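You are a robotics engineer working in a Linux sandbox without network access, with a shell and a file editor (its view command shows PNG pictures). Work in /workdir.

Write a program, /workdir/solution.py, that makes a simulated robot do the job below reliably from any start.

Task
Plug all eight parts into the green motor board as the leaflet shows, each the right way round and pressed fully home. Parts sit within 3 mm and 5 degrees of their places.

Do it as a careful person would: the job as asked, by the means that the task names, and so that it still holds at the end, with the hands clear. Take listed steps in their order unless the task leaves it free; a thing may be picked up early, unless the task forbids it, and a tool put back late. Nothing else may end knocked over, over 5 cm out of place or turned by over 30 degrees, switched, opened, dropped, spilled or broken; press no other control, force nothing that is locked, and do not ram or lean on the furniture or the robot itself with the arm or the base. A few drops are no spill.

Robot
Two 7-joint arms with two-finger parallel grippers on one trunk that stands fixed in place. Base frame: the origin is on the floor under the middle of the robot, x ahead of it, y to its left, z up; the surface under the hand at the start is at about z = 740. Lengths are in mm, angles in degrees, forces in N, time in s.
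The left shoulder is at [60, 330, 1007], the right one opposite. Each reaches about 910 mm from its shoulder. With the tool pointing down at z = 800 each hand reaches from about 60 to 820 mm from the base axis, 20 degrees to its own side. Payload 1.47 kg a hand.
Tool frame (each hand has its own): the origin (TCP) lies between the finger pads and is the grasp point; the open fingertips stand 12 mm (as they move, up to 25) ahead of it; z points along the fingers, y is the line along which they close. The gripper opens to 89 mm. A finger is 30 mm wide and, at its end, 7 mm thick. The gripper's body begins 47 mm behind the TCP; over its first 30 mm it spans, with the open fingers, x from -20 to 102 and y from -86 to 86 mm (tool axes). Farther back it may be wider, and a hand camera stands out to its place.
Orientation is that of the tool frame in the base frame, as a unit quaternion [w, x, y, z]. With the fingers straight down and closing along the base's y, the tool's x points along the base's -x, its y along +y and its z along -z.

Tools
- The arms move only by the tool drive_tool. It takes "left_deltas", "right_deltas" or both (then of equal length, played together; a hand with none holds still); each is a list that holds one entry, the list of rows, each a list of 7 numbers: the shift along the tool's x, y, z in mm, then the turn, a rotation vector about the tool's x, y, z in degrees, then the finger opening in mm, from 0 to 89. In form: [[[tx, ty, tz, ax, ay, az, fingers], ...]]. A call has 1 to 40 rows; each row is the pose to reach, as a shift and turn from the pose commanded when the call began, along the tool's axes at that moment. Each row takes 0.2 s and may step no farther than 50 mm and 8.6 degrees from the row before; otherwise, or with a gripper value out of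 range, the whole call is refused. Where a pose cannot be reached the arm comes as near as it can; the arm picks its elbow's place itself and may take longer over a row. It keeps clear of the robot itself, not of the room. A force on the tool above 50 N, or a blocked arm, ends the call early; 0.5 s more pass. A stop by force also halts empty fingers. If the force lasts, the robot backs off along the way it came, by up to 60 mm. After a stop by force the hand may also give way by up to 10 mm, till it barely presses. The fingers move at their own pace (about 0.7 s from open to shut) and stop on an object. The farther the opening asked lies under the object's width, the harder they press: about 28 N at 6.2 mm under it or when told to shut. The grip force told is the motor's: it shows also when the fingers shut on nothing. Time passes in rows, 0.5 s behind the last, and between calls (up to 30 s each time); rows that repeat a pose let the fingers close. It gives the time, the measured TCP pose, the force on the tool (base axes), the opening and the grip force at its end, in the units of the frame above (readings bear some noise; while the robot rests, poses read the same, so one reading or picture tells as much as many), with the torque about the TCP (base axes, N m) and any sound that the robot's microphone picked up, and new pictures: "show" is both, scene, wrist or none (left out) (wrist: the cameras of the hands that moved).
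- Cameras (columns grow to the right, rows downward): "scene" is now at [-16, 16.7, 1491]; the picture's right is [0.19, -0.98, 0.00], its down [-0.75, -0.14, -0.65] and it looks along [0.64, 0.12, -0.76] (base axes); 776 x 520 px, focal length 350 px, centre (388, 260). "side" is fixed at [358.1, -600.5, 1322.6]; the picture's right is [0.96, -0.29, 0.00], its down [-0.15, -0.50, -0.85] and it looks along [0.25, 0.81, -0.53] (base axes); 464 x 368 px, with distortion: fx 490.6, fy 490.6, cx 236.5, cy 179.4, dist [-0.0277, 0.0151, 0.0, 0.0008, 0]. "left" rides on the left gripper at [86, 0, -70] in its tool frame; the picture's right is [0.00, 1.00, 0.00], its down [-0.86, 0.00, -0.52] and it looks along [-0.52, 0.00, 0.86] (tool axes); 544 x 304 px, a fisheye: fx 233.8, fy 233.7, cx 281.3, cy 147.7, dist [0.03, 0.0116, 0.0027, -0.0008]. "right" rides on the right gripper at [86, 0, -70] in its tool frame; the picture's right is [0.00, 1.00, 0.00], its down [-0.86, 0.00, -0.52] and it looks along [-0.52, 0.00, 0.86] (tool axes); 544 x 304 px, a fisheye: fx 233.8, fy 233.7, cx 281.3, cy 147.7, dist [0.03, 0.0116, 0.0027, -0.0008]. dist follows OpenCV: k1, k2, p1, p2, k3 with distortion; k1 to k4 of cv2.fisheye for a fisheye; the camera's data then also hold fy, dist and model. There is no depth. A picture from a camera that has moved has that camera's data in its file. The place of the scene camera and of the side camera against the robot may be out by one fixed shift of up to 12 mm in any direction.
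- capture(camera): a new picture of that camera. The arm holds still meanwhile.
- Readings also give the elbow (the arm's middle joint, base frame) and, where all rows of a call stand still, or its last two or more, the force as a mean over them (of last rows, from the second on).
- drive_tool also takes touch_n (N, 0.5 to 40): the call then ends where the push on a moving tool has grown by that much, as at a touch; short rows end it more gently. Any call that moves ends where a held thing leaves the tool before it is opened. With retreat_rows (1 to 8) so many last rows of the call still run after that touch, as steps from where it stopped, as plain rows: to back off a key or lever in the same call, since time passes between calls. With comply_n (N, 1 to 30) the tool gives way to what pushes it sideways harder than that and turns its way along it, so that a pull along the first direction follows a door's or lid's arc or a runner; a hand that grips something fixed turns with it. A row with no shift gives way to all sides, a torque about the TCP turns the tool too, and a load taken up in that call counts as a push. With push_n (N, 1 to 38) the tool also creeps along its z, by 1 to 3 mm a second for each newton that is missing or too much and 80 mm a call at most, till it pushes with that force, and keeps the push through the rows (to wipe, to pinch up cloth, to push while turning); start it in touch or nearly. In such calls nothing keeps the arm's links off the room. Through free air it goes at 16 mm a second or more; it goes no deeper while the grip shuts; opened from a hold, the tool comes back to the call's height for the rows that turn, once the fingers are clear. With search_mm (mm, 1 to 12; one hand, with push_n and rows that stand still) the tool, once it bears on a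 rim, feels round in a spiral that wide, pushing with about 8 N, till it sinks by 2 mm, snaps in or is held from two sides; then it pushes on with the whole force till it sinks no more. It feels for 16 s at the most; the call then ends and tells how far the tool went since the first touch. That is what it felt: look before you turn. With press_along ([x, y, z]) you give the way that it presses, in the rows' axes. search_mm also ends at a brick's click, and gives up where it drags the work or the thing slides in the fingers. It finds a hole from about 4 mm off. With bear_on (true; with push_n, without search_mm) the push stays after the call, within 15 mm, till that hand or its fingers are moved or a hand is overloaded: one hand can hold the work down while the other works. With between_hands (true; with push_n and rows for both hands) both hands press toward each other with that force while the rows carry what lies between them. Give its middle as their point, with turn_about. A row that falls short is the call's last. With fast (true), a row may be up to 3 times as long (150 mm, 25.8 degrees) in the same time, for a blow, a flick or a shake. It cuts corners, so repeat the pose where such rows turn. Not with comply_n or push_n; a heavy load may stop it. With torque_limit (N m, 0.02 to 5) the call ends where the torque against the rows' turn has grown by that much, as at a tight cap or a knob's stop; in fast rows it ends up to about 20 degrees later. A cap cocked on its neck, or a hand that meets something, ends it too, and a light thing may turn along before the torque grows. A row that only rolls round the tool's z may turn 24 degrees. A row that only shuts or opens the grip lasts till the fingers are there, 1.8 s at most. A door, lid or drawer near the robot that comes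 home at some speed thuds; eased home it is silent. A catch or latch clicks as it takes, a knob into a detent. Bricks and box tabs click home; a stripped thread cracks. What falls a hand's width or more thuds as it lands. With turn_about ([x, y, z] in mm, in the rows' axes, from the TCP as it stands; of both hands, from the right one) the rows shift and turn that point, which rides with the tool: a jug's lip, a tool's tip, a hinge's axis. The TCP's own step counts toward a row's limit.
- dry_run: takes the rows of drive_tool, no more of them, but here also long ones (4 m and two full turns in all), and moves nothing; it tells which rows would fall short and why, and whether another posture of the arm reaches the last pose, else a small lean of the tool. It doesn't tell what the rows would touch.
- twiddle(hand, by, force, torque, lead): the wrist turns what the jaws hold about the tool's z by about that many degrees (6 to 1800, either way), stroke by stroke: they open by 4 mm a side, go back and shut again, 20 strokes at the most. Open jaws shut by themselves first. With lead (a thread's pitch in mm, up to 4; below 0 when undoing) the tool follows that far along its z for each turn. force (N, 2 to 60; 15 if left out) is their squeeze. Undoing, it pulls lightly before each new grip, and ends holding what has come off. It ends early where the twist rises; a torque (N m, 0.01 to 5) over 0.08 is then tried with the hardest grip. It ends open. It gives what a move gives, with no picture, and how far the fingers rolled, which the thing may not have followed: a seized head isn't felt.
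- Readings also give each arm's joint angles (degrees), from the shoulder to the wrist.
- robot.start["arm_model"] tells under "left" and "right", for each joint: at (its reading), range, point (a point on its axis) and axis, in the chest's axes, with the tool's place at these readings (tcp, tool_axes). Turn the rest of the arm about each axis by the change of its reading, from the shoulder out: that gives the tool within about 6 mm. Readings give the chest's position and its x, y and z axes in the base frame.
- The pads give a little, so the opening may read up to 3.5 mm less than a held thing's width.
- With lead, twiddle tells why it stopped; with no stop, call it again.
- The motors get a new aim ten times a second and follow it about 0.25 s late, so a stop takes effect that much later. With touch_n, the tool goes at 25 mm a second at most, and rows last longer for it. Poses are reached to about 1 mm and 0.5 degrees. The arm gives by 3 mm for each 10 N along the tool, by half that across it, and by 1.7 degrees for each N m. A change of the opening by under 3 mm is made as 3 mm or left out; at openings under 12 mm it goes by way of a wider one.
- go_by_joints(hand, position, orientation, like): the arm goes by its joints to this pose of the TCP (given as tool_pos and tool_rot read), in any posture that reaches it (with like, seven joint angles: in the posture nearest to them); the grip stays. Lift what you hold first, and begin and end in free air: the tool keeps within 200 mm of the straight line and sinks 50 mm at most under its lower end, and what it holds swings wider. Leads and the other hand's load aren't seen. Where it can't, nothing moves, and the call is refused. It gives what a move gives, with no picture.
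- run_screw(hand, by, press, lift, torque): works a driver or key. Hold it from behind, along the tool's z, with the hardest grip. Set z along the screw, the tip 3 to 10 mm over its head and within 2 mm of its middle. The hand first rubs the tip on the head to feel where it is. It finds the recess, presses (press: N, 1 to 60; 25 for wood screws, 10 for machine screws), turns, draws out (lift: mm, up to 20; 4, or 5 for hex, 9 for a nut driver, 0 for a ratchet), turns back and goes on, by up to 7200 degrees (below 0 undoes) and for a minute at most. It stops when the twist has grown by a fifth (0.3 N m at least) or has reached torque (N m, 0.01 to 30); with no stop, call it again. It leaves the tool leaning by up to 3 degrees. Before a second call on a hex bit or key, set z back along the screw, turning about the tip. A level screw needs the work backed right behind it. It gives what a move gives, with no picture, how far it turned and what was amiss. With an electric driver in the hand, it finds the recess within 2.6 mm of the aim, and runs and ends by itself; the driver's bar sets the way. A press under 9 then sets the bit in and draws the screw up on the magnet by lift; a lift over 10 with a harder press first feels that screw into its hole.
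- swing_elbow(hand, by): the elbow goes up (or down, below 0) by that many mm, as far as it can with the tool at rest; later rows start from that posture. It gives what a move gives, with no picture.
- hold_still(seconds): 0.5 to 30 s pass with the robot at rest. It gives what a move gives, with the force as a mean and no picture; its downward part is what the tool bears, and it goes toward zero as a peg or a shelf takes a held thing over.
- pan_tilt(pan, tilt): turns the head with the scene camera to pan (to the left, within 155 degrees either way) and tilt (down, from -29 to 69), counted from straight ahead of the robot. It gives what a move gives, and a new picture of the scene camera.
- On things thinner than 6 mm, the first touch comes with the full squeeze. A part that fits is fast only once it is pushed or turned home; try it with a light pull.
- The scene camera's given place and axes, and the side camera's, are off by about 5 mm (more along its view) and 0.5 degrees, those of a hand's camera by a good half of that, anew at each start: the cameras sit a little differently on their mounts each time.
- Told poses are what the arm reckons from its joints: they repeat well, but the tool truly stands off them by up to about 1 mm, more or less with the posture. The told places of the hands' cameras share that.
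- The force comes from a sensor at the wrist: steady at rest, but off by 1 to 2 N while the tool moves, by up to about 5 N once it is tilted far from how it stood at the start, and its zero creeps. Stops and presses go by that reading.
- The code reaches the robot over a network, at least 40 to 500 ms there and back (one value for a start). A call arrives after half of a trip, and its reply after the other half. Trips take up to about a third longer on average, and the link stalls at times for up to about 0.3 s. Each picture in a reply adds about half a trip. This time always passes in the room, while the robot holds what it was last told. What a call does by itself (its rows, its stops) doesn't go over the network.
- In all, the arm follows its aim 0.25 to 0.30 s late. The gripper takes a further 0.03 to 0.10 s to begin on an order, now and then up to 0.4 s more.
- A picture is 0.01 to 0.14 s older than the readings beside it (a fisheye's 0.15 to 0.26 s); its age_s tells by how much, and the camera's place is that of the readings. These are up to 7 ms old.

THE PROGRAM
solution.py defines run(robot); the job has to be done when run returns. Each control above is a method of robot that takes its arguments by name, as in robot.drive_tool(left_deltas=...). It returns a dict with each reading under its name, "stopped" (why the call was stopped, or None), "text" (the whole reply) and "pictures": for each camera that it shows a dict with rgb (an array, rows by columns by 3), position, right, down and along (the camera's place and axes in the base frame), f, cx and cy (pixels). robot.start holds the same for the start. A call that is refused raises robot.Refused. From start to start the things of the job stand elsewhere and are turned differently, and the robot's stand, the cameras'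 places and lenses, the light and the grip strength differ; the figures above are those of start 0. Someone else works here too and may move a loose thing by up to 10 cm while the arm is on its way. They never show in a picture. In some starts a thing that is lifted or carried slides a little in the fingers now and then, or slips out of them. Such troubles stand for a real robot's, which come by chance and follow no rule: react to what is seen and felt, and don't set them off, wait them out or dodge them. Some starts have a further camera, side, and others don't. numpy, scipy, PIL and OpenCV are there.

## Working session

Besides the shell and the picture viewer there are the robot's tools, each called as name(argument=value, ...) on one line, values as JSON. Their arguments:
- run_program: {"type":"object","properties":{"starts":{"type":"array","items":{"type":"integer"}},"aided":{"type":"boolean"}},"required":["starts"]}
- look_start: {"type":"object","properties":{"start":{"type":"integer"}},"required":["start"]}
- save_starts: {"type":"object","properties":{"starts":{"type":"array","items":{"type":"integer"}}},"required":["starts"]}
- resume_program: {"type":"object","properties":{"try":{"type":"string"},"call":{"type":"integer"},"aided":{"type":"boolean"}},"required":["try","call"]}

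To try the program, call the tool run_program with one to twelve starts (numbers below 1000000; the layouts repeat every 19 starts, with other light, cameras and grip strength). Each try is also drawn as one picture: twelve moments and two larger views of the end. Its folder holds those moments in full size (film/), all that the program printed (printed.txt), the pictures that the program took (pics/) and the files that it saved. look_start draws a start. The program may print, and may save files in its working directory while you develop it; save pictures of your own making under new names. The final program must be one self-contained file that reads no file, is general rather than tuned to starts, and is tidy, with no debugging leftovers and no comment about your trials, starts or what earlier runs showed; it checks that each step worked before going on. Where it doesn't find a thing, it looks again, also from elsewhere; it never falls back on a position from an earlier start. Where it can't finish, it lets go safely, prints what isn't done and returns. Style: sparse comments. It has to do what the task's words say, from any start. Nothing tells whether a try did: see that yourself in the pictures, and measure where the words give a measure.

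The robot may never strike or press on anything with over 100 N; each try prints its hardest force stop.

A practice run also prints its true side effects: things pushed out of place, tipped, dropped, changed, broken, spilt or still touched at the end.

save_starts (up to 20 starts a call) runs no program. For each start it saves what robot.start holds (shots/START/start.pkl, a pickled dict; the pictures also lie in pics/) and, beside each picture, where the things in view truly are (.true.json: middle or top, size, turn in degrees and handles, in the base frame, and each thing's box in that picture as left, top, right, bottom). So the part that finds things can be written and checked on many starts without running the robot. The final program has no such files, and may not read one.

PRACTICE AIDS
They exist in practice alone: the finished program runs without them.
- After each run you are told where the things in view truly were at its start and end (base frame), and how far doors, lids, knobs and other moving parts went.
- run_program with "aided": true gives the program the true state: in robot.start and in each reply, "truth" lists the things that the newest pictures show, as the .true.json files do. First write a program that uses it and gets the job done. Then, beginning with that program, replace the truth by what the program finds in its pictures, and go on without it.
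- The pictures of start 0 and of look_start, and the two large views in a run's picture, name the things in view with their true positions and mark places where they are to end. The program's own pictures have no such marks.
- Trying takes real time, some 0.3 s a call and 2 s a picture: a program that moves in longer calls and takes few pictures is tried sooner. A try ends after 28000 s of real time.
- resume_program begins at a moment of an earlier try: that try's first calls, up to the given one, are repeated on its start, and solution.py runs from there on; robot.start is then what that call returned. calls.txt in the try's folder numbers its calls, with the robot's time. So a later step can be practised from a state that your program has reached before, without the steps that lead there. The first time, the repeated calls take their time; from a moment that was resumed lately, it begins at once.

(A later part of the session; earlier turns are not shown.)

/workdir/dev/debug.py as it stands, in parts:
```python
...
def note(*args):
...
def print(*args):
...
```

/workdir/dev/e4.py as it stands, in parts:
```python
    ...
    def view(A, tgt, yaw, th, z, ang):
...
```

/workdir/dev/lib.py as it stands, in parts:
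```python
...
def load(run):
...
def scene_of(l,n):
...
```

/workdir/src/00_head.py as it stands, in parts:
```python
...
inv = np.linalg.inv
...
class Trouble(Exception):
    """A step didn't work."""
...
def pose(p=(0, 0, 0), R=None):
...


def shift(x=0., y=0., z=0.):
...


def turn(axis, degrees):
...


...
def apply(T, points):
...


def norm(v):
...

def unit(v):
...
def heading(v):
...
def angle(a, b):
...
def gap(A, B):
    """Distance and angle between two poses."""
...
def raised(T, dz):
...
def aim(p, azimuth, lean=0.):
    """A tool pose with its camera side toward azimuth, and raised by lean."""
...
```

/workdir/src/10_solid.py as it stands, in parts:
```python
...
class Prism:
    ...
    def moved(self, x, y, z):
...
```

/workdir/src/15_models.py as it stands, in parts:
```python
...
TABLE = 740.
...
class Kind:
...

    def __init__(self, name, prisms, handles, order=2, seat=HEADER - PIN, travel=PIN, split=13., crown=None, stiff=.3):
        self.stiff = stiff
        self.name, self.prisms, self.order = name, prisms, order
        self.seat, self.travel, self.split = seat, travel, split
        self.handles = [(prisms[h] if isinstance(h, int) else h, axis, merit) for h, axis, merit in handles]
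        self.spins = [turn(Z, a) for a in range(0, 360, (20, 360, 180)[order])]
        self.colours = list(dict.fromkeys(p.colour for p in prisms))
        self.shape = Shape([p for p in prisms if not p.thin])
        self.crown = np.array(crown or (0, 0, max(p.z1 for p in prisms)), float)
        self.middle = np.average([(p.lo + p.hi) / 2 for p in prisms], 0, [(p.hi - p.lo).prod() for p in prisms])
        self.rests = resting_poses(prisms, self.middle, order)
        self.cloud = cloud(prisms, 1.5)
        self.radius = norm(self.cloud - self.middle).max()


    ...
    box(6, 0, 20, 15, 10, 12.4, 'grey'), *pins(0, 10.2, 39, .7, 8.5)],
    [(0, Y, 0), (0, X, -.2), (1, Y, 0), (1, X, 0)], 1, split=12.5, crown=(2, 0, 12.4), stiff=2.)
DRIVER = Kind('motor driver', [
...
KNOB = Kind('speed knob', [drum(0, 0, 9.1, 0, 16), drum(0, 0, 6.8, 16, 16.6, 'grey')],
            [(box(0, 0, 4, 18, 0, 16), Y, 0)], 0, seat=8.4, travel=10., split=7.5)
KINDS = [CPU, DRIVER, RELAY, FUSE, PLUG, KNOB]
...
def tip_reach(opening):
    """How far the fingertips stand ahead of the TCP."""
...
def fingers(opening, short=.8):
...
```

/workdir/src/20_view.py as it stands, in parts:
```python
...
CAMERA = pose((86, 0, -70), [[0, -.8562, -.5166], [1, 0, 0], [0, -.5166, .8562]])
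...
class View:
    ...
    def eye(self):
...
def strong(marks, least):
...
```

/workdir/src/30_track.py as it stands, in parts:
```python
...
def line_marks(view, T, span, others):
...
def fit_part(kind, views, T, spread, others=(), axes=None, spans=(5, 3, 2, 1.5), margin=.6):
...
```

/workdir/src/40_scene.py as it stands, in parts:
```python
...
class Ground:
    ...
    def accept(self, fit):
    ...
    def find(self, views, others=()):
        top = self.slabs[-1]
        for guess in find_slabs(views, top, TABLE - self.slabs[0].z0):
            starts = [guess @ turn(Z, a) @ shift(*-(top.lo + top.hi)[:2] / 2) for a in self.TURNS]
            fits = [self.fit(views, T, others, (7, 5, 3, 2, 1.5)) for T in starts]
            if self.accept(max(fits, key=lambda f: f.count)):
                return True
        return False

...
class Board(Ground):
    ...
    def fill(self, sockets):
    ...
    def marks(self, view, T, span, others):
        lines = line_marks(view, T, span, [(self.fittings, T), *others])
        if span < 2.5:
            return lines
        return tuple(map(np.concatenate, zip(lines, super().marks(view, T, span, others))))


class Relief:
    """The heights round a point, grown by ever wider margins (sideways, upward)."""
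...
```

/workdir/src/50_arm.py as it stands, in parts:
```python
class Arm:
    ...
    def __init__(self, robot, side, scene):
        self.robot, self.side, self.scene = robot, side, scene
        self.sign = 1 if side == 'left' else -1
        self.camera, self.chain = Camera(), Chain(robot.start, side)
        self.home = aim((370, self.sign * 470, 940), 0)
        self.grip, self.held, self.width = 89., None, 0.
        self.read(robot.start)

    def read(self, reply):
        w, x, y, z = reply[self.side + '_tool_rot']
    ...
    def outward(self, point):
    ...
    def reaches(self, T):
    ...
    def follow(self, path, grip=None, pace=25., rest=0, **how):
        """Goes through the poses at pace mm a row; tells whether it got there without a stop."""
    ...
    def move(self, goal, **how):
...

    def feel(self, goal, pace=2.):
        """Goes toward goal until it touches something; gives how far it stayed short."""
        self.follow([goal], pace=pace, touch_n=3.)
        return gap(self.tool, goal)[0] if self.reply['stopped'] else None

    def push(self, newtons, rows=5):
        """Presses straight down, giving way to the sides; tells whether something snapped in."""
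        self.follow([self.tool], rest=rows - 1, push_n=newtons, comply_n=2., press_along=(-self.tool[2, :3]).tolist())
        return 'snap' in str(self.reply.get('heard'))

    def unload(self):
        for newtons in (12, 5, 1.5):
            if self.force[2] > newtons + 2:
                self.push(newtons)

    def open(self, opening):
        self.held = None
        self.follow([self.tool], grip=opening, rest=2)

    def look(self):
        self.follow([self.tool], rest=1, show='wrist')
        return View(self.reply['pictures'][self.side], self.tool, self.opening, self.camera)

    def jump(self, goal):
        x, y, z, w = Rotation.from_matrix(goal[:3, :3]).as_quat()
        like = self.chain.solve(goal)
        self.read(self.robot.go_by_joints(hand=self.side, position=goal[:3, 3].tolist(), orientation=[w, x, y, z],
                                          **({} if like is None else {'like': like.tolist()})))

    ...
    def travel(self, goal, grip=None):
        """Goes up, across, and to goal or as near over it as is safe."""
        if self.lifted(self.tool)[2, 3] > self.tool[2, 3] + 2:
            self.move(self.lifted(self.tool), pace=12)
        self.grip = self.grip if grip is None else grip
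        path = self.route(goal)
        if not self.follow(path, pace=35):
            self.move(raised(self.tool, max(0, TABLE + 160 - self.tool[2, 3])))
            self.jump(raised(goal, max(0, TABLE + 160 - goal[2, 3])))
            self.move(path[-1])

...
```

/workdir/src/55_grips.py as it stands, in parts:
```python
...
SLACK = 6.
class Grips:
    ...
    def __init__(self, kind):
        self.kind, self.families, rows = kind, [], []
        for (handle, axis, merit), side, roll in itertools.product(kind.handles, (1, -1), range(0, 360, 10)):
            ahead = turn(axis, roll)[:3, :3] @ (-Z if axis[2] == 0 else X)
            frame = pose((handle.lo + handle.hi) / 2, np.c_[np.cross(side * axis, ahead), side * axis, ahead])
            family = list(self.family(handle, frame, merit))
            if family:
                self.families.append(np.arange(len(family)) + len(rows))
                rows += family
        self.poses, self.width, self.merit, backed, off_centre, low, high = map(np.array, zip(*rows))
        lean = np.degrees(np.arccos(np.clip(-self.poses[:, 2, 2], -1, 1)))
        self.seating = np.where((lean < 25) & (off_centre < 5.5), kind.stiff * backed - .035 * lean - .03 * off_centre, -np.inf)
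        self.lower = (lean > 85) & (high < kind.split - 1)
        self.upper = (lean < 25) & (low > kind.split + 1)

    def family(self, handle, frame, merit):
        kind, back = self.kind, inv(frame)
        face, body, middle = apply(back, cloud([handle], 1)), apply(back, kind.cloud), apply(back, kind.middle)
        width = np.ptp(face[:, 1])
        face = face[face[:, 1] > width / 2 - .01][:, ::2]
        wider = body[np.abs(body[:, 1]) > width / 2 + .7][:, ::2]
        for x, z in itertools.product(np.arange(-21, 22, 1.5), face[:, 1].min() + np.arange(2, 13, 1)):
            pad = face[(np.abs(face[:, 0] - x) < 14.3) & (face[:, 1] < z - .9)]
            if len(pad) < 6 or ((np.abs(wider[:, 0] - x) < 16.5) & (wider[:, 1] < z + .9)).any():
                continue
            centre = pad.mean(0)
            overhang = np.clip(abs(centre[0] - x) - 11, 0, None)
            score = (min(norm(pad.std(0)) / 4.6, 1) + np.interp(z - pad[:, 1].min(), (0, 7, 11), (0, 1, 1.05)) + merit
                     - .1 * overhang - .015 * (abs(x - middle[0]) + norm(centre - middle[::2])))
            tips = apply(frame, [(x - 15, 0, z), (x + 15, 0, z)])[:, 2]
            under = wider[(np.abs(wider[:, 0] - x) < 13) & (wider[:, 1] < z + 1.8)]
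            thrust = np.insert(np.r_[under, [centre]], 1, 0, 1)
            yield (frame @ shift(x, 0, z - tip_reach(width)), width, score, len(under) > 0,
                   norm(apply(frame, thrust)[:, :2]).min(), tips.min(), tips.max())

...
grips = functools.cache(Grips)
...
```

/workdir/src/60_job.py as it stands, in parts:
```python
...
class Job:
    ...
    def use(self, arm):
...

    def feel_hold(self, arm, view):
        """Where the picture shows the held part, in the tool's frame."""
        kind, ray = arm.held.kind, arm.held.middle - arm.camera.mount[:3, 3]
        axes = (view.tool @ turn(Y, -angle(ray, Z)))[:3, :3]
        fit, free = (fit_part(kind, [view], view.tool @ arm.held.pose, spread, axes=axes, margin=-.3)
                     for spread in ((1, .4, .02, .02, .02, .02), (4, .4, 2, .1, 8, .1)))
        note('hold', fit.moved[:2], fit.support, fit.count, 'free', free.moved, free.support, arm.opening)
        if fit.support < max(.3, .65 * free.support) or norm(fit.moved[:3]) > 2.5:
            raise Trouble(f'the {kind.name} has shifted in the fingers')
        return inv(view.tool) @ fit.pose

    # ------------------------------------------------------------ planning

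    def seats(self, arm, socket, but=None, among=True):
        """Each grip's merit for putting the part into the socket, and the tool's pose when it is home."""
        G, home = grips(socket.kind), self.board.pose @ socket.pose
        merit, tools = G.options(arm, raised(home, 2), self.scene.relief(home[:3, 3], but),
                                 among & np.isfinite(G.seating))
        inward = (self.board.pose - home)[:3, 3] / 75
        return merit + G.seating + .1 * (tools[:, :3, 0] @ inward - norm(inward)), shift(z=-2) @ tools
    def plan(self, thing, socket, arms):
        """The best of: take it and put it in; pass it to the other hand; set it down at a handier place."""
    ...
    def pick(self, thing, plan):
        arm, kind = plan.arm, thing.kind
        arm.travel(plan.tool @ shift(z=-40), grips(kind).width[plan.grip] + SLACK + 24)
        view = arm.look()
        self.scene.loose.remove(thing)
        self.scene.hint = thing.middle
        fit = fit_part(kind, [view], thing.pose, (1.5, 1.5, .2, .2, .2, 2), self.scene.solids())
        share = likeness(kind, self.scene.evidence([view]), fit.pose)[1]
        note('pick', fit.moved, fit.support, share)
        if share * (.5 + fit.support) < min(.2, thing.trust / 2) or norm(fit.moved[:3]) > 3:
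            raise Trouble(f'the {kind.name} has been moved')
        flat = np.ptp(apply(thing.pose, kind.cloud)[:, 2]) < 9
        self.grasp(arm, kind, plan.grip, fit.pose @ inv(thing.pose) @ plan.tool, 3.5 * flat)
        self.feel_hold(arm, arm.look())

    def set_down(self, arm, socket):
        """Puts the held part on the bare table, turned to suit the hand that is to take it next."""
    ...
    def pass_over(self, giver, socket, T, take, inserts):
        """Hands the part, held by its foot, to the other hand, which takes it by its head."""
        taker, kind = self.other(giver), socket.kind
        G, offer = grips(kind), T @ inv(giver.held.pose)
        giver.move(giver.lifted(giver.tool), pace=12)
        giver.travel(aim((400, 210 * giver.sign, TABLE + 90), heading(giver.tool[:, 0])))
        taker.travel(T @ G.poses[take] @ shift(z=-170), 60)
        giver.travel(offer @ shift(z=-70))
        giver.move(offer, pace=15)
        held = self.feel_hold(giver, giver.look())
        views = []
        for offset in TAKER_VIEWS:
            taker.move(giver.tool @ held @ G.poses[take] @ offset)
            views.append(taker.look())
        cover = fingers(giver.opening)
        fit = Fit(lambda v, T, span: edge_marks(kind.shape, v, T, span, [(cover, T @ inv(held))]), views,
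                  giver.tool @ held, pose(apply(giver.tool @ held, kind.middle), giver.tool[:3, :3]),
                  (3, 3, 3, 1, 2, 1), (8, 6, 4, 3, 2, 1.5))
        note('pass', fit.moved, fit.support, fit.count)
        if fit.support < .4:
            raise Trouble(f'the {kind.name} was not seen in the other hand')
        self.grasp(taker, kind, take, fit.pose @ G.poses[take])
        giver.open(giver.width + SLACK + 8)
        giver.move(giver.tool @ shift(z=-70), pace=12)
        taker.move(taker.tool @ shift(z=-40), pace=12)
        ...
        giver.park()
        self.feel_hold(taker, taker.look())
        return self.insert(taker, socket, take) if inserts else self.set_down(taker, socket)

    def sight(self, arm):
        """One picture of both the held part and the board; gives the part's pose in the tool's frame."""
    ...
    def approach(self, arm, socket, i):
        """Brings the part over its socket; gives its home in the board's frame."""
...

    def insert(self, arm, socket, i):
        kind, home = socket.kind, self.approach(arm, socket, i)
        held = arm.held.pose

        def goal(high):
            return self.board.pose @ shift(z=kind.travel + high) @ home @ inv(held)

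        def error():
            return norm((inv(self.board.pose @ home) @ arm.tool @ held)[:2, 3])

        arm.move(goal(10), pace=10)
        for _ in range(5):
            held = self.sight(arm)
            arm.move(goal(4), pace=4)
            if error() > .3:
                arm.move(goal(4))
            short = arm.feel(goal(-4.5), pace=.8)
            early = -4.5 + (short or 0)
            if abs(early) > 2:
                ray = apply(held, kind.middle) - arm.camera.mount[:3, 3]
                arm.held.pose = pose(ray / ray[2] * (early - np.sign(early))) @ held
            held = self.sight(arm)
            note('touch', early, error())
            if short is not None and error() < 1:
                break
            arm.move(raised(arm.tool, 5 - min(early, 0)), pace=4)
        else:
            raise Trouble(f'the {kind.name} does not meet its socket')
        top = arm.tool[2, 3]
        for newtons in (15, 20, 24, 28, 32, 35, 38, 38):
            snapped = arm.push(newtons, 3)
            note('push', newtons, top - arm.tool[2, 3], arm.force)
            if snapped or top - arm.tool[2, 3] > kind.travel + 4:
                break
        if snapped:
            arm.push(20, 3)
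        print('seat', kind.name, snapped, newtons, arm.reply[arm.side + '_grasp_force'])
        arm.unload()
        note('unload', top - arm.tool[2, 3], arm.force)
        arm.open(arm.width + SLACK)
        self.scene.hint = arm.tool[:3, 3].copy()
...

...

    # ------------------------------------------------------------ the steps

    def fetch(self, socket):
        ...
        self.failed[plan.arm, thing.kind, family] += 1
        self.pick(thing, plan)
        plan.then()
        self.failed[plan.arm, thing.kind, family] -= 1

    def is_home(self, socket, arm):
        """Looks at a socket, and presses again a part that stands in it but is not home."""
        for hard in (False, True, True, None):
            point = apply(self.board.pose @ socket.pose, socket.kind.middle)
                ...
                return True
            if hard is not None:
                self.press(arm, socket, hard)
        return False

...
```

```bash
cd /workdir && python3 - <<'EOF'
import re
def sub(path, old, new):
    s=open(path).read(); assert s.count(old)==1, (path, old, s.count(old)); open(path,'w').write(s.replace(old,new))
def between(path, a, b, new):
    s=open(path).read(); i=s.index(a); j=s.index(b,i); open(path,'w').write(s[:i]+new+s[j:])
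A='src/50_arm.py'; J='src/60_job.py'; G='src/55_grips.py'; M='src/15_models.py'; S='src/40_scene.py'
between(A,"    def feel(self","    def open(self",'''    def feel(self, goal, pace=2.):
        """Goes from free air toward goal until it touches something; gives how far it stayed short."""
        self.tare = self.force
        self.follow([goal], pace=pace, touch_n=3.)
        return gap(self.tool, goal)[0] if self.reply['stopped'] else None

    def bear(self, newtons, floor=-np.inf):
        """Brings the downward push to newtons in small steps, with little force to the sides.

        Ends early once the tool is lower than floor, or when something snaps in, which it tells.
        """
        inward = unit((self.chain.shoulder - self.tool[:3, 3]) * (1, 1, 0))
        for _ in range(30):
            force = self.force - self.tare
            if abs(newtons - force[2]) < 1.3 or self.tool[2, 3] < floor:
                break
            down = np.clip(1.2 * (newtons - force[2]), -8, 4)
            self.follow([pose((.28 * inward - Z) * down + .4 * force * (1, 1, 0)) @ self.tool], pace=1.5)
            note('  bear', down, self.tool[:3, 3], self.force - self.tare)
            if self.reply['stopped'] or 'snap' in str(self.reply.get('heard')):
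                return 'snap' in str(self.reply.get('heard'))
        return False

    def unload(self):
        if (self.force - self.tare)[2] > 3:
            self.bear(1)

''')
sub(A,"        self.read(robot.start)\n","        self.read(robot.start)\n        self.tare = self.force\n")
sub(A,"        if not self.follow(path, pace=35):\n","        if not self.follow(path, pace=35) and (gap(self.tool, path[-1])[0] > 15 or not self.follow(path[-1:])):\n")
sub(G,"kind.stiff * backed - .035",".3 * backed - .035")
sub(G,"self.poses, self.width, self.merit, backed, off_centre","self.poses, self.width, self.merit, self.backed, off_centre")
sub(G,".3 * backed",".3 * self.backed")
sub(G,'''            thrust = np.insert(np.r_[under, [centre]], 1, 0, 1)
''','')
sub(G,"norm(apply(frame, thrust)[:, :2]).min()","norm(apply(frame, (centre[0], 0, centre[1]))[:2])")
sub(G,"(wider[:, 1] < z + .9)).any():","(wider[:, 1] < z + 1.3)).any():")
sub(G,"(wider[:, 1] < z + 1.8)]","(wider[:, 1] < z + 2.4)]")
sub(M,"split=13., crown=None, stiff=.3):\n        self.stiff = stiff","split=13., crown=None,\n                 lead=0., straddle=0.):")
sub(M,"self.seat, self.travel, self.split = seat, travel, split","self.seat, self.travel, self.split, self.lead, self.straddle = seat, travel, split, lead, straddle")
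sub(M,"split=12.5, crown=(2, 0, 12.4), stiff=2.)","split=12.5, crown=(3, 0, 10), straddle=19.)")
sub(M,"travel=10., split=7.5)","travel=10., split=7.5, lead=5.)")
between(J,"    def feel_hold(self","    # ------------------------------------------------------------ planning",'''    def feel_hold(self, arm, view, fresh=False):
        """Where the picture shows the held part, in the tool's frame.

        One picture doesn't tell depth: a fresh hold is corrected across the ray, a later one along the fingers.
        """
        kind, ray = arm.held.kind, arm.held.middle - arm.camera.mount[:3, 3]
        axes = (view.tool @ turn(Y, -angle(ray, Z) if fresh else 90))[:3, :3]
        fit, free = (fit_part(kind, [view], view.tool @ arm.held.pose, spread, axes=axes, margin=-.3, spans=(7, 5, 3, 2, 1.5))
                     for spread in ((1 if fresh else 3, .4, .02, .02, .02, .02), (4, .4, 2, .1, 8, .1)))
        note('hold', fit.moved[:2], fit.support, fit.count, 'free', free.moved, free.support, arm.opening)
        if fit.support < max(.3, .65 * free.support) or norm(fit.moved[:3]) > (2.5 if fresh else 5):
            raise Trouble(f'the {kind.name} has shifted in the fingers')
        if fresh or abs(fit.moved[0]) > 1.5:
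            arm.held.pose = inv(view.tool) @ fit.pose
        return inv(view.tool) @ fit.pose

''')
sub(J,"        self.feel_hold(arm, arm.look())\n\n    def set_down","        self.feel_hold(arm, arm.look(), True)\n\n    def set_down")
sub(J,"        self.feel_hold(taker, taker.look())\n","        self.feel_hold(taker, taker.look(), True)\n")
between(J,"    def insert(self","    # ------------------------------------------------------------ the steps",'''    def insert(self, arm, socket, i):
        kind, home = socket.kind, self.approach(arm, socket, i)
        held, misses = arm.held.pose, iter(((.9, 0), (-.9, 0), (0, .9), (0, -.9), None))

        def goal(high):
            return self.board.pose @ shift(*aside, kind.travel + high) @ home @ inv(held)

        def foot():
            return (inv(self.board.pose @ shift(z=kind.travel) @ home) @ arm.tool @ held)[:3, 3]

        aside = (0, 0)
        arm.move(goal(10), pace=10)
        for _ in range(7):
            held = self.sight(arm)
            arm.move(goal(4), pace=4)
            if norm(foot()[:2] - aside) > .8:
                arm.move(goal(4))
            arm.feel(goal(-3 - kind.lead), pace=.8)
            touch = foot()[2]
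            note('touch', foot())
            if -1.2 - kind.lead < touch < 2.8:
                snapped = arm.bear(42 if grips(kind).backed[i] else 26, arm.tool[2, 3] - touch - kind.travel - 2)
                print('seat', kind.name, snapped, arm.force[2])
                arm.unload()
                held = self.feel_hold(arm, arm.look()) if not snapped else held
                note('foot', foot())
                if snapped or foot()[2] < min(touch, .8) - 1.5 or not self.lift(arm):
                    return self.release(arm, socket, snapped)
                aside = next(misses)
                if aside is None:
                    break
            else:
                ray = apply(held, kind.middle) - arm.camera.mount[:3, 3]
                arm.held.pose = pose(ray / ray[2] * (touch - .9 + kind.lead * (touch < 0))) @ held
            arm.move(raised(arm.tool, max(1, 7 - foot()[2])), pace=4)
        raise Trouble(f'the {kind.name} does not go into its socket')

    def lift(self, arm):
        """Lifts the held part a little; if it sticks fast, puts the hand back and tells so."""
        start = arm.tool
        arm.follow([raised(start, 9)], pace=1.5, rest=1)
        note('lift', arm.force - arm.tare)
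        if (arm.force - arm.tare)[2] > -3:
            return True
        arm.bear(5)
        return False

    def release(self, arm, socket, snapped):
        arm.unload()
        arm.open(arm.width + SLACK + 2)
        self.scene.hint = arm.tool[:3, 3].copy()
        arm.move(arm.tool @ shift(z=-25), pace=8)
        if not snapped:
            self.press(arm, socket)

    def press(self, arm, socket):
        """Presses a part that stands in its socket home with the fingertips."""
        kind, home = socket.kind, self.board.pose @ socket.pose
        crown = apply(home, kind.crown)
        relief = Relief([(self.board.fittings + socket.part, self.board.pose)], crown)
        ways = []
        for lean, azimuth, x in itertools.product((0, 6, 12, 18), range(0, 360, 15), (0, -8, 8)):
            if kind.straddle and (x or azimuth % 180):
                continue
            T = turn(turn(Z, arm.outward(crown))[:3, 1], -lean) @ aim((0, 0, 0), heading(home[:, 0]) + azimuth)
            corner = np.sign(T[2, :2].round(2)) * (15, 3)
            T = pose(crown) @ T @ shift(corner[0] or x, corner[1], -tip_reach(kind.straddle))
            room = relief.room(raised(T, 3 + 2 * bool(kind.straddle))[None], kind.straddle)[0]
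            cost = .05 * lean + 20 * abs(T[2, 0]) + .02 * abs(x) + .3 * abs(np.sin(np.radians(azimuth)))
            ways.append((cost + .002 * gap(T, arm.tool)[1] - room, T))
        tool = next((T for cost, T in sorted(ways, key=lambda w: w[0])
                     if cost < np.inf and arm.reaches(T) and arm.reaches(raised(T, 30))), None)
        if tool is None:
            raise Trouble(f'the {kind.name} cannot be pressed')
        self.use(arm).travel(raised(tool, kind.travel + 8), kind.straddle)
        arm.move(raised(tool, kind.travel + 8), pace=10, rest=2)
        short = arm.feel(raised(tool, -4), pace=1.5)
        if short is not None and short < kind.travel + 7:
            snapped = arm.bear(46, tool[2, 3] - 5)
            print('press', kind.name, snapped, short - 4, arm.tool[2, 3] - tool[2, 3], arm.force[2])
            arm.unload()
        arm.follow([arm.tool], grip=kind.straddle and kind.straddle + 5, rest=2)
        arm.move(raised(arm.tool, 25), pace=10)

''')
sub(J,"        for hard in (False, True, True, None):","        for presses in (2, 1, 0):")
sub(J,"""            if hard is not None:
                self.press(arm, socket, hard)
""","""            if presses:
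                self.press(arm, socket)
""")
sub(J,"""        self.pick(thing, plan)
        plan.then()
""","""        self.pick(thing, plan)
        if self.lift(plan.arm):
            plan.then()
        else:
            self.release(plan.arm, socket, plan.arm.bear(26))
""")
sub(S,'''        lines = line_marks(view, T, span, [(self.fittings, T), *others])
        if span < 2.5:
            return lines
''','''        lines = line_marks(view, T, span, [(self.fittings, T), *others])
        if view.eye[2, 3] > TABLE + 215:
            lines = strong(lines, 6)
        elif span < 2.5:
            return lines
''')
sub(S,'''            if self.accept(max(fits, key=lambda f: f.count)):
''','''            known = self.pose is not None
            if self.accept(max(fits, key=lambda f: f.count * (1 + .1 * (known and gap(f.pose, self.pose)[1] < 45)))):
''')
EOF
export OMP_NUM_THREADS=1 OPENBLAS_NUM_THREADS=1
cat > /tmp/t.py <<'EOF'
exec(open('/workdir/dev/lib.py').read())
for run,ns in (('016_start8',(5,90,91,92,93,94,95,96,97,98)),('016_start17',(5,90,91,92,93))):
    l=load(run)
    for n in ns:
        v=l[n]; sc=scene_of(l,max(n,9)); sc.board.fill(sc.board.filled if n>9 else [])
        out=[]
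        for T in (sc.board.pose, sc.board.pose@turn(Z,180), sc.board.pose@shift(25,0), sc.board.pose@shift(0,20)):
            f=sc.board.fit([v],T,[],(6,4,3,2,1.5)); out.append(f'{f.count}/{f.sought}={f.support:.2f}')
        print(run,n,round(v.eye[2,3]-TABLE),*out)
l=load('016_start14'); print(sorted(set(round((e['tool']@CAMERA)[2,3]-TABLE) for e in l.log)))
EOF
python3 /tmp/t.py
```

```text
016_start8 5 306 328/348=0.94 177/251=0.71 160/250=0.64 117/229=0.51
016_start8 90 306 223/237=0.94 187/213=0.88 121/207=0.58 113/225=0.50
016_start8 91 306 218/236=0.92 185/212=0.87 129/217=0.59 115/213=0.54
016_start8 92 306 283/309=0.92 202/235=0.86 150/213=0.70 184/228=0.81
016_start8 93 305 285/305=0.93 151/196=0.77 122/178=0.69 129/171=0.75
016_start8 94 305 178/229=0.78 159/189=0.84 148/204=0.73 125/190=0.66
016_start8 95 307 48/50=0.96 48/50=0.96 26/31=0.84 7/10=0.70
016_start8 96 314 75/107=0.70 52/69=0.75 71/93=0.76 47/67=0.70
016_start8 97 313 7/7=1.00 7/7=1.00 31/36=0.86 1/1=1.00
016_start8 98 313 175/184=0.95 94/113=0.83 82/143=0.57 90/128=0.70
016_start17 5 315 279/358=0.78 206/259=0.80 187/272=0.69 199/284=0.70
016_start17 90 314 171/258=0.66 193/226=0.85 130/205=0.63 146/224=0.65
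016_start17 91 314 177/257=0.69 179/217=0.82 127/210=0.60 147/228=0.64
016_start17 92 315 329/343=0.96 165/215=0.77 178/247=0.72 166/202=0.82
016_start17 93 314 197/204=0.97 146/155=0.94 101/174=0.58 156/176=0.89
[97, 105, 110, 113, 115, 116, 120, 121, 122, 124, 125, 129, 130, 133, 134, 135, 136, 137, 138, 139, 140, 141, 142, 143, 144, 145, 146, 147, 148, 149, 150, 151, 152, 153, 154, 155, 156, 157, 158, 159, 160, 161, 162, 163, 164, 165, 166, 167, 168, 169, 170, 171, 172, 173, 174, 175, 176, 177, 178, 179, 231, 255, 258, 268, 283, 307, 309, 310]
```

```bash
cd /workdir && wc -l src/*.py && cat src/00_head.py src/10_solid.py src/15_models.py
```

```text
   94 src/00_head.py
  102 src/10_solid.py
  129 src/15_models.py
  168 src/20_view.py
   42 src/30_track.py
   25 src/32_calibrate.py
  150 src/35_search.py
  188 src/40_scene.py
   65 src/45_reach.py
  163 src/50_arm.py
  101 src/55_grips.py
  459 src/60_job.py
 1686 total
"""Plugs the eight parts into the motor board in the leaflet's order.

Lengths are in mm and angles in degrees; poses are 4 x 4 matrices.
"""
import collections
import functools
import itertools

import cv2
import numpy as np
from scipy.spatial import ConvexHull
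from scipy.spatial.transform import Rotation

X, Y, Z = np.eye(3)
inv = np.linalg.inv


def note(*args):
    pass


class Trouble(Exception):
    """A step didn't work."""


# ---------------------------------------------------------------- geometry

def pose(p=(0, 0, 0), R=None):
    T = np.eye(4)
    T[:3, 3] = p
    if R is not None:
        T[:3, :3] = R
    return T


def shift(x=0., y=0., z=0.):
    return pose((x, y, z))


def turn(axis, degrees):
    return pose(R=cv2.Rodrigues(np.radians(degrees) * np.asarray(axis, float))[0])


def step(d):
    """The pose for a shift d[:3] and a rotation vector d[3:]."""
    return pose(d[:3], cv2.Rodrigues(np.radians(d[3:6]))[0])


def unstep(T):
    return np.r_[T[:3, 3], Rotation.from_matrix(T[:3, :3]).as_rotvec(degrees=True)]


def apply(T, points):
    return np.asarray(points, float) @ T[:3, :3].T + T[:3, 3]


def norm(v):
    return np.linalg.norm(v, axis=-1)


def unit(v):
    return v / (norm(v)[..., None] + 1e-12)


def wrap(a):
    return (a + 180) % 360 - 180


def heading(v):
    return np.degrees(np.arctan2(v[1], v[0]))


def angle(a, b):
    return np.degrees(np.arccos(np.clip(unit(a) @ unit(b), -1, 1)))


def gap(A, B):
    """Distance and angle between two poses."""
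    d = unstep(inv(A) @ B)
    return norm(d[:3]), norm(d[3:])


def blend(A, B, t):
    return A @ step(t * unstep(inv(A) @ B))


def raised(T, dz):
    return shift(z=dz) @ T


def aim(p, azimuth, lean=0.):
    """A tool pose with its camera side toward azimuth, and raised by lean."""
    return pose(p) @ turn(Z, azimuth) @ turn(Y, -lean) @ turn(X, 180)


# ---------------------------------------------------------------- solids

class Prism:
    """An upright convex block. Thin ones are drawn, but hide nothing."""

    def __init__(self, outline, z0, z1, colour, thin=False):
        self.outline, self.z0, self.z1 = np.array(outline, float), z0, z1
        self.colour, self.thin = colour, thin
        along = unit(np.roll(self.outline, -1, 0) - self.outline)
        sides = np.c_[along[:, 1], -along[:, 0], np.zeros(len(along))]
        self.normals = np.r_[sides, [Z, -Z]]
        self.offsets = np.r_[(sides[:, :2] * self.outline).sum(1), z1, -z0]
        self.corners = np.array([[x, y, z] for z in (z0, z1) for x, y in self.outline])
        self.lo, self.hi = self.corners.min(0), self.corners.max(0)

    def moved(self, x, y, z):
        return Prism(self.outline + (x, y), self.z0 + z, self.z1 + z, self.colour, self.thin)

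    def outside(self, points):
        """How far points lie outside (below 0: inside)."""
        return (points @ self.normals.T - self.offsets).max(-1)

    def hides(self, points, eye, margin):
        ray = eye - points
        rate = ray @ self.normals.T
        room = self.offsets + margin - points @ self.normals.T
        t = room / np.where(np.abs(rate) < 1e-9, 1e-9, rate)
        enter = np.where(rate < -1e-9, t, 0).max(1)
        leave = np.where(rate >= -1e-9, t, 1).min(1)
        return np.maximum(enter, 0) < np.minimum(leave, 1)

    def edges(self):
        """Ends, the two faces' normals, and each face's width across the edge."""
        n, high = len(self.outline), self.z1 - self.z0
        for i in range(n):
            a, b, side = self.outline[i], self.outline[(i + 1) % n], self.normals[i]
            across = np.ptp(self.outline @ side[:2])
            yield np.r_[a, self.z1], np.r_[b, self.z1], side, Z, high, across
            yield np.r_[a, self.z0], np.r_[b, self.z0], side, -Z, high, across
            yield (np.r_[a, self.z0], np.r_[a, self.z1], side, self.normals[(i - 1) % n],
                   norm(b - a), norm(a - self.outline[i - 1]))


def cloud(prisms, pitch):
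    """Points over the prisms' faces and edges."""
    points = []
    for p in prisms:
        axes = [np.linspace(a, b, int(np.ceil((b - a) / pitch)) + 1) for a, b in zip(p.lo, p.hi)]
        grid = np.stack(np.meshgrid(*axes), -1).reshape(-1, 3)
        depth = -p.outside(grid)
        points += [p.corners, grid[(depth > -1e-6) & (depth < pitch * .7)]]
    return np.concatenate(points)


def box(x, y, w, d, z0, z1, colour='black', thin=False):
    return Prism([(x + i * w / 2, y + j * d / 2) for i, j in ((-1, -1), (1, -1), (1, 1), (-1, 1))],
                 z0, z1, colour, thin)


def drum(x, y, r, z0, z1, colour='black', thin=False):
    a = np.arange(20) * np.pi / 10
    return Prism(np.c_[x + r * np.cos(a), y + r * np.sin(a)], z0, z1, colour, thin)


def hidden(prisms, points, eye, margin):
    out = np.zeros(len(points), bool)
    for p in prisms:
        if not p.thin:
            out |= p.hides(points, eye, margin)
    return out


class Shape:
    """Prisms, sampled along their edges."""

    def __init__(self, prisms, pitch=1.):
        self.prisms = prisms
        rows = []
        for p in prisms:
            for a, b, n1, n2, w1, w2 in p.edges():
                length = norm(b - a)
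                inset = .8 if len(p.outline) == 4 or a[2] != b[2] else .3
                if length > 2 * inset + .3:
                    n = max(1, round((length - 2 * inset) / pitch))
                    for t in inset + (np.arange(n) + .5) / n * (length - 2 * inset):
                        rows.append(np.r_[a + unit(b - a) * t, unit(b - a), n1, n2, w1, w2])
        rows = np.array(rows)
        self.at, self.along, self.n1, self.n2 = (rows[:, i:i + 3] for i in (0, 3, 6, 9))
        self.w1, self.w2 = rows[:, 12], rows[:, 13]

    def outline(self, eye):
        """Edge samples seen from eye, and how wide (in radians) the narrower face beside them looks."""
        ray = eye - self.at
        c1, c2 = (unit(ray) * self.n1).sum(1), (unit(ray) * self.n2).sum(1)
        rim = c1 * c2 < 0
        crease = (c1 > 0) & (c2 > 0) & ((self.n1 * self.n2).sum(1) < .5)
        width = np.where(rim, np.inf, np.minimum(c1 * self.w1, c2 * self.w2) / norm(ray))
        i = np.flatnonzero(rim | crease)
        i = i[~hidden(self.prisms, self.at[i], eye, -.05)]
        return i, width[i]



# ---------------------------------------------------------------- the things

TABLE = 740.
HEADER, PIN = 8.4, 6.


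def resting_poses(prisms, centre, order):
    """The ways a part can lie on the level z = 0, with its centre over the origin."""
    planes = ConvexHull(np.concatenate([p.corners for p in prisms])).equations
    found, poses = [], []
    for *n, offset in sorted(planes.tolist(), key=lambda e: e[2]):
        n = np.array(n)
        high = -offset - n @ centre
        twin = (np.r_[norm(n[:2]), 0, n[2]], n, n * (-1, -1, 1))[order]
        topples = (planes @ np.r_[centre + high * n, 1]).max() > 1e-6
        if not topples and all(min(angle(n, m), angle(twin, m)) > 15 for m in found):
            found += [n, twin]
            poses.append(shift(z=high) @ turn(unit(np.cross(n, -Z) + 1e-9 * X), angle(n, -Z)) @ pose(-centre))
    return poses


class Kind:
    """A part; its frame lies at the middle of its foot, turned as on the board.

    handles: (prism, closing axis, merit); order: its symmetry about z (0 if round); seat: the foot's height
    over the board when home; travel: how far it goes in; split: the height at which two hands share it;
    crown: where to press.
    """

    def __init__(self, name, prisms, handles, order=2, seat=HEADER - PIN, travel=PIN, split=13., crown=None,
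                 lead=0., straddle=0.):
        self.name, self.prisms, self.order = name, prisms, order
        self.seat, self.travel, self.split, self.lead, self.straddle = seat, travel, split, lead, straddle
        self.handles = [(prisms[h] if isinstance(h, int) else h, axis, merit) for h, axis, merit in handles]
        self.spins = [turn(Z, a) for a in range(0, 360, (20, 360, 180)[order])]
        self.colours = list(dict.fromkeys(p.colour for p in prisms))
        self.shape = Shape([p for p in prisms if not p.thin])
        self.crown = np.array(crown or (0, 0, max(p.z1 for p in prisms)), float)
        self.middle = np.average([(p.lo + p.hi) / 2 for p in prisms], 0, [(p.hi - p.lo).prod() for p in prisms])
        self.rests = resting_poses(prisms, self.middle, order)
        self.cloud = cloud(prisms, 1.5)
        self.radius = norm(self.cloud - self.middle).max()


def pins(x, y, w, d, high=PIN):
    return [box(k * x, k * y, w, d, 0, high, 'pin', True) for k in (-1, 1)]


CPU = Kind('processor module', [
    box(0, 0, 47.8, 23.8, 8.5, 10, 'blue'), box(-18.5, 0, 12.8, 11.9, 10, 20.4, 'grey'),
    box(6, 0, 20, 15, 10, 12.4, 'grey'), *pins(0, 10.2, 39, .7, 8.5)],
    [(0, Y, 0), (0, X, -.2), (1, Y, 0), (1, X, 0)], 1, split=12.5, crown=(3, 0, 10), straddle=19.)
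DRIVER = Kind('motor driver', [
    box(0, 0, 19.9, 29.9, 8.5, 10, 'purple'), box(0, -4, 12.9, 13.9, 10, 22.3, 'grey'),
    drum(0, 10, 4, 10, 17, 'yellow'), *pins(8.2, 0, .7, 18.5, 8.5)],
    [(1, X, 0), (0, X, -.5), (0, Y, -.5)], 1, split=13.5, crown=(0, -2, 22.3))
RELAY = Kind('relay', [
    box(0, 0, 21.6, 17.6, 7.6, 29.3, 'orange'), box(0, 0, 22, 18, 6, 7.6, 'pin'),
    box(0, 0, 21.6, 17.6, 5.9, 6, 'orange', True), *pins(7, 0, .7, 11)], [(0, X, 0), (0, Y, 0)], split=18.)
FUSE = Kind('fuse', [
    box(0, 0, 4.8, 18.4, 6, 19, 'red'), box(0, 0, 5.6, 18.8, 19, 20.5, 'red'),
    box(0, -4.6, .8, 5.2, 0, 6, 'grey'), box(0, 4.6, .8, 5.2, 0, 6, 'grey')],
    [(box(0, 0, 4.8, 18.4, 6, 20.5), Y, 0), (box(0, 0, 4.8, 18.4, 6, 20.5), X, -.9),
     (box(0, 0, .8, 14, 0, 20.5), Z, -1)], split=12.8)
PLUG = Kind('terminal plug', [
    box(0, 0, 14.8, 21.8, 6.1, 20.5, 'green'), box(0, 0, 2.6, 18, 20.4, 20.5, 'grey', True), *pins(4, 0, .7, 16)],
    [(0, X, 0), (0, Y, 0)], split=12.8)
KNOB = Kind('speed knob', [drum(0, 0, 9.1, 0, 16), drum(0, 0, 6.8, 16, 16.6, 'grey')],
            [(box(0, 0, 4, 18, 0, 16), Y, 0)], 0, seat=8.4, travel=10., split=7.5, lead=5.)
KINDS = [CPU, DRIVER, RELAY, FUSE, PLUG, KNOB]


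class Socket:
    """A part's place on the board, with the size of its printed outline and what takes the part."""

    def __init__(self, kind, x, y, outline, fittings):
        self.kind, self.outline, self.pose = kind, outline, shift(x, y, kind.seat)
        self.fittings = [p.moved(x, y, 0) for p in fittings]
        self.part = [p.moved(x, y, kind.seat) for p in kind.prisms if not p.thin]


def headers(x, y, w, d):
    return [box(k * x, k * y, w, d, 0, HEADER) for k in (-1, 1)]


# In the leaflet's order.
SOCKETS = [Socket(CPU, -46, -24, (51.6, 27.6), headers(0, 10.2, 42.4, 4.05)),
           *(Socket(DRIVER, x, 25, (23.6, 33.6), headers(8.2, 0, 4.05, 22.1)) for x in (-58, -16, 26)),
           Socket(RELAY, 42, -24, (25.6, 21.6), headers(7, 0, 4.05, 14.5)),
           Socket(FUSE, 73, -24, (9.6, 22.6), [box(0, 0, 4.05, 17.1, 0, HEADER)]),
           Socket(PLUG, 66, 25, (18.6, 25.6), headers(4, 0, 4.05, 19.6)),
           Socket(KNOB, 6, -24, (21.6, 21.6), [box(0, 0, 12, 12, 0, 8), drum(0, 0, 3, 8, 18.4, 'grey')])]


def printed_lines():
    rows = []
    for socket, k in itertools.product(SOCKETS, (-.5, .5)):
        (x, y), (w, d) = socket.pose[:2, 3], socket.outline
        rows += [(x + k * w, y + t, 0, *Y) for t in np.arange(2 - d / 2, d / 2 - 1.9, 1.5)]
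        rows += [(x + t, y + k * d, 0, *X) for t in np.arange(2 - w / 2, w / 2 - 1.9, 1.5)]
    return np.hsplit(np.array(rows), 2)


def tip_reach(opening):
    """How far the fingertips stand ahead of the TCP."""
    return np.sqrt(55 ** 2 - ((opening - 17) / 2) ** 2) - 29.3


def fingers(opening, short=.8):
    t, w = tip_reach(opening), opening / 2
    return [p for k in (-1, 1) for p in (
        box(0, k * (w + 3.5), 30, 7, t - 40, t - short), box(0, k * (w + 9.5), 17, 5, t - 40, t - 5),
        box(0, k * (w + 12), 30, 22, t - 75, t - 38))]


PALM = box(0, 0, 42, 110, -90, -47)
HAND = [box(0, 0, 46, 150, -100, -47), box(62, 0, 90, 60, -110, -47), drum(0, 0, 50, -200, -90)]
HAND_CLOUD = cloud(HAND, 12)


def in_sight(view, points, others=(), margin=.6):
    """Which of these points (base frame) neither the gripper nor the (prisms, pose) pairs hide."""
    eye, ok = view.eye[:3, 3], view.shows(view.pixels(points))
    for prisms, T in [(fingers(view.opening) + [PALM], view.tool), *others]:
        back = inv(T)
        ok[ok] = ~hidden(prisms, apply(back, points[ok]), apply(back, eye), margin)
    return ok
```

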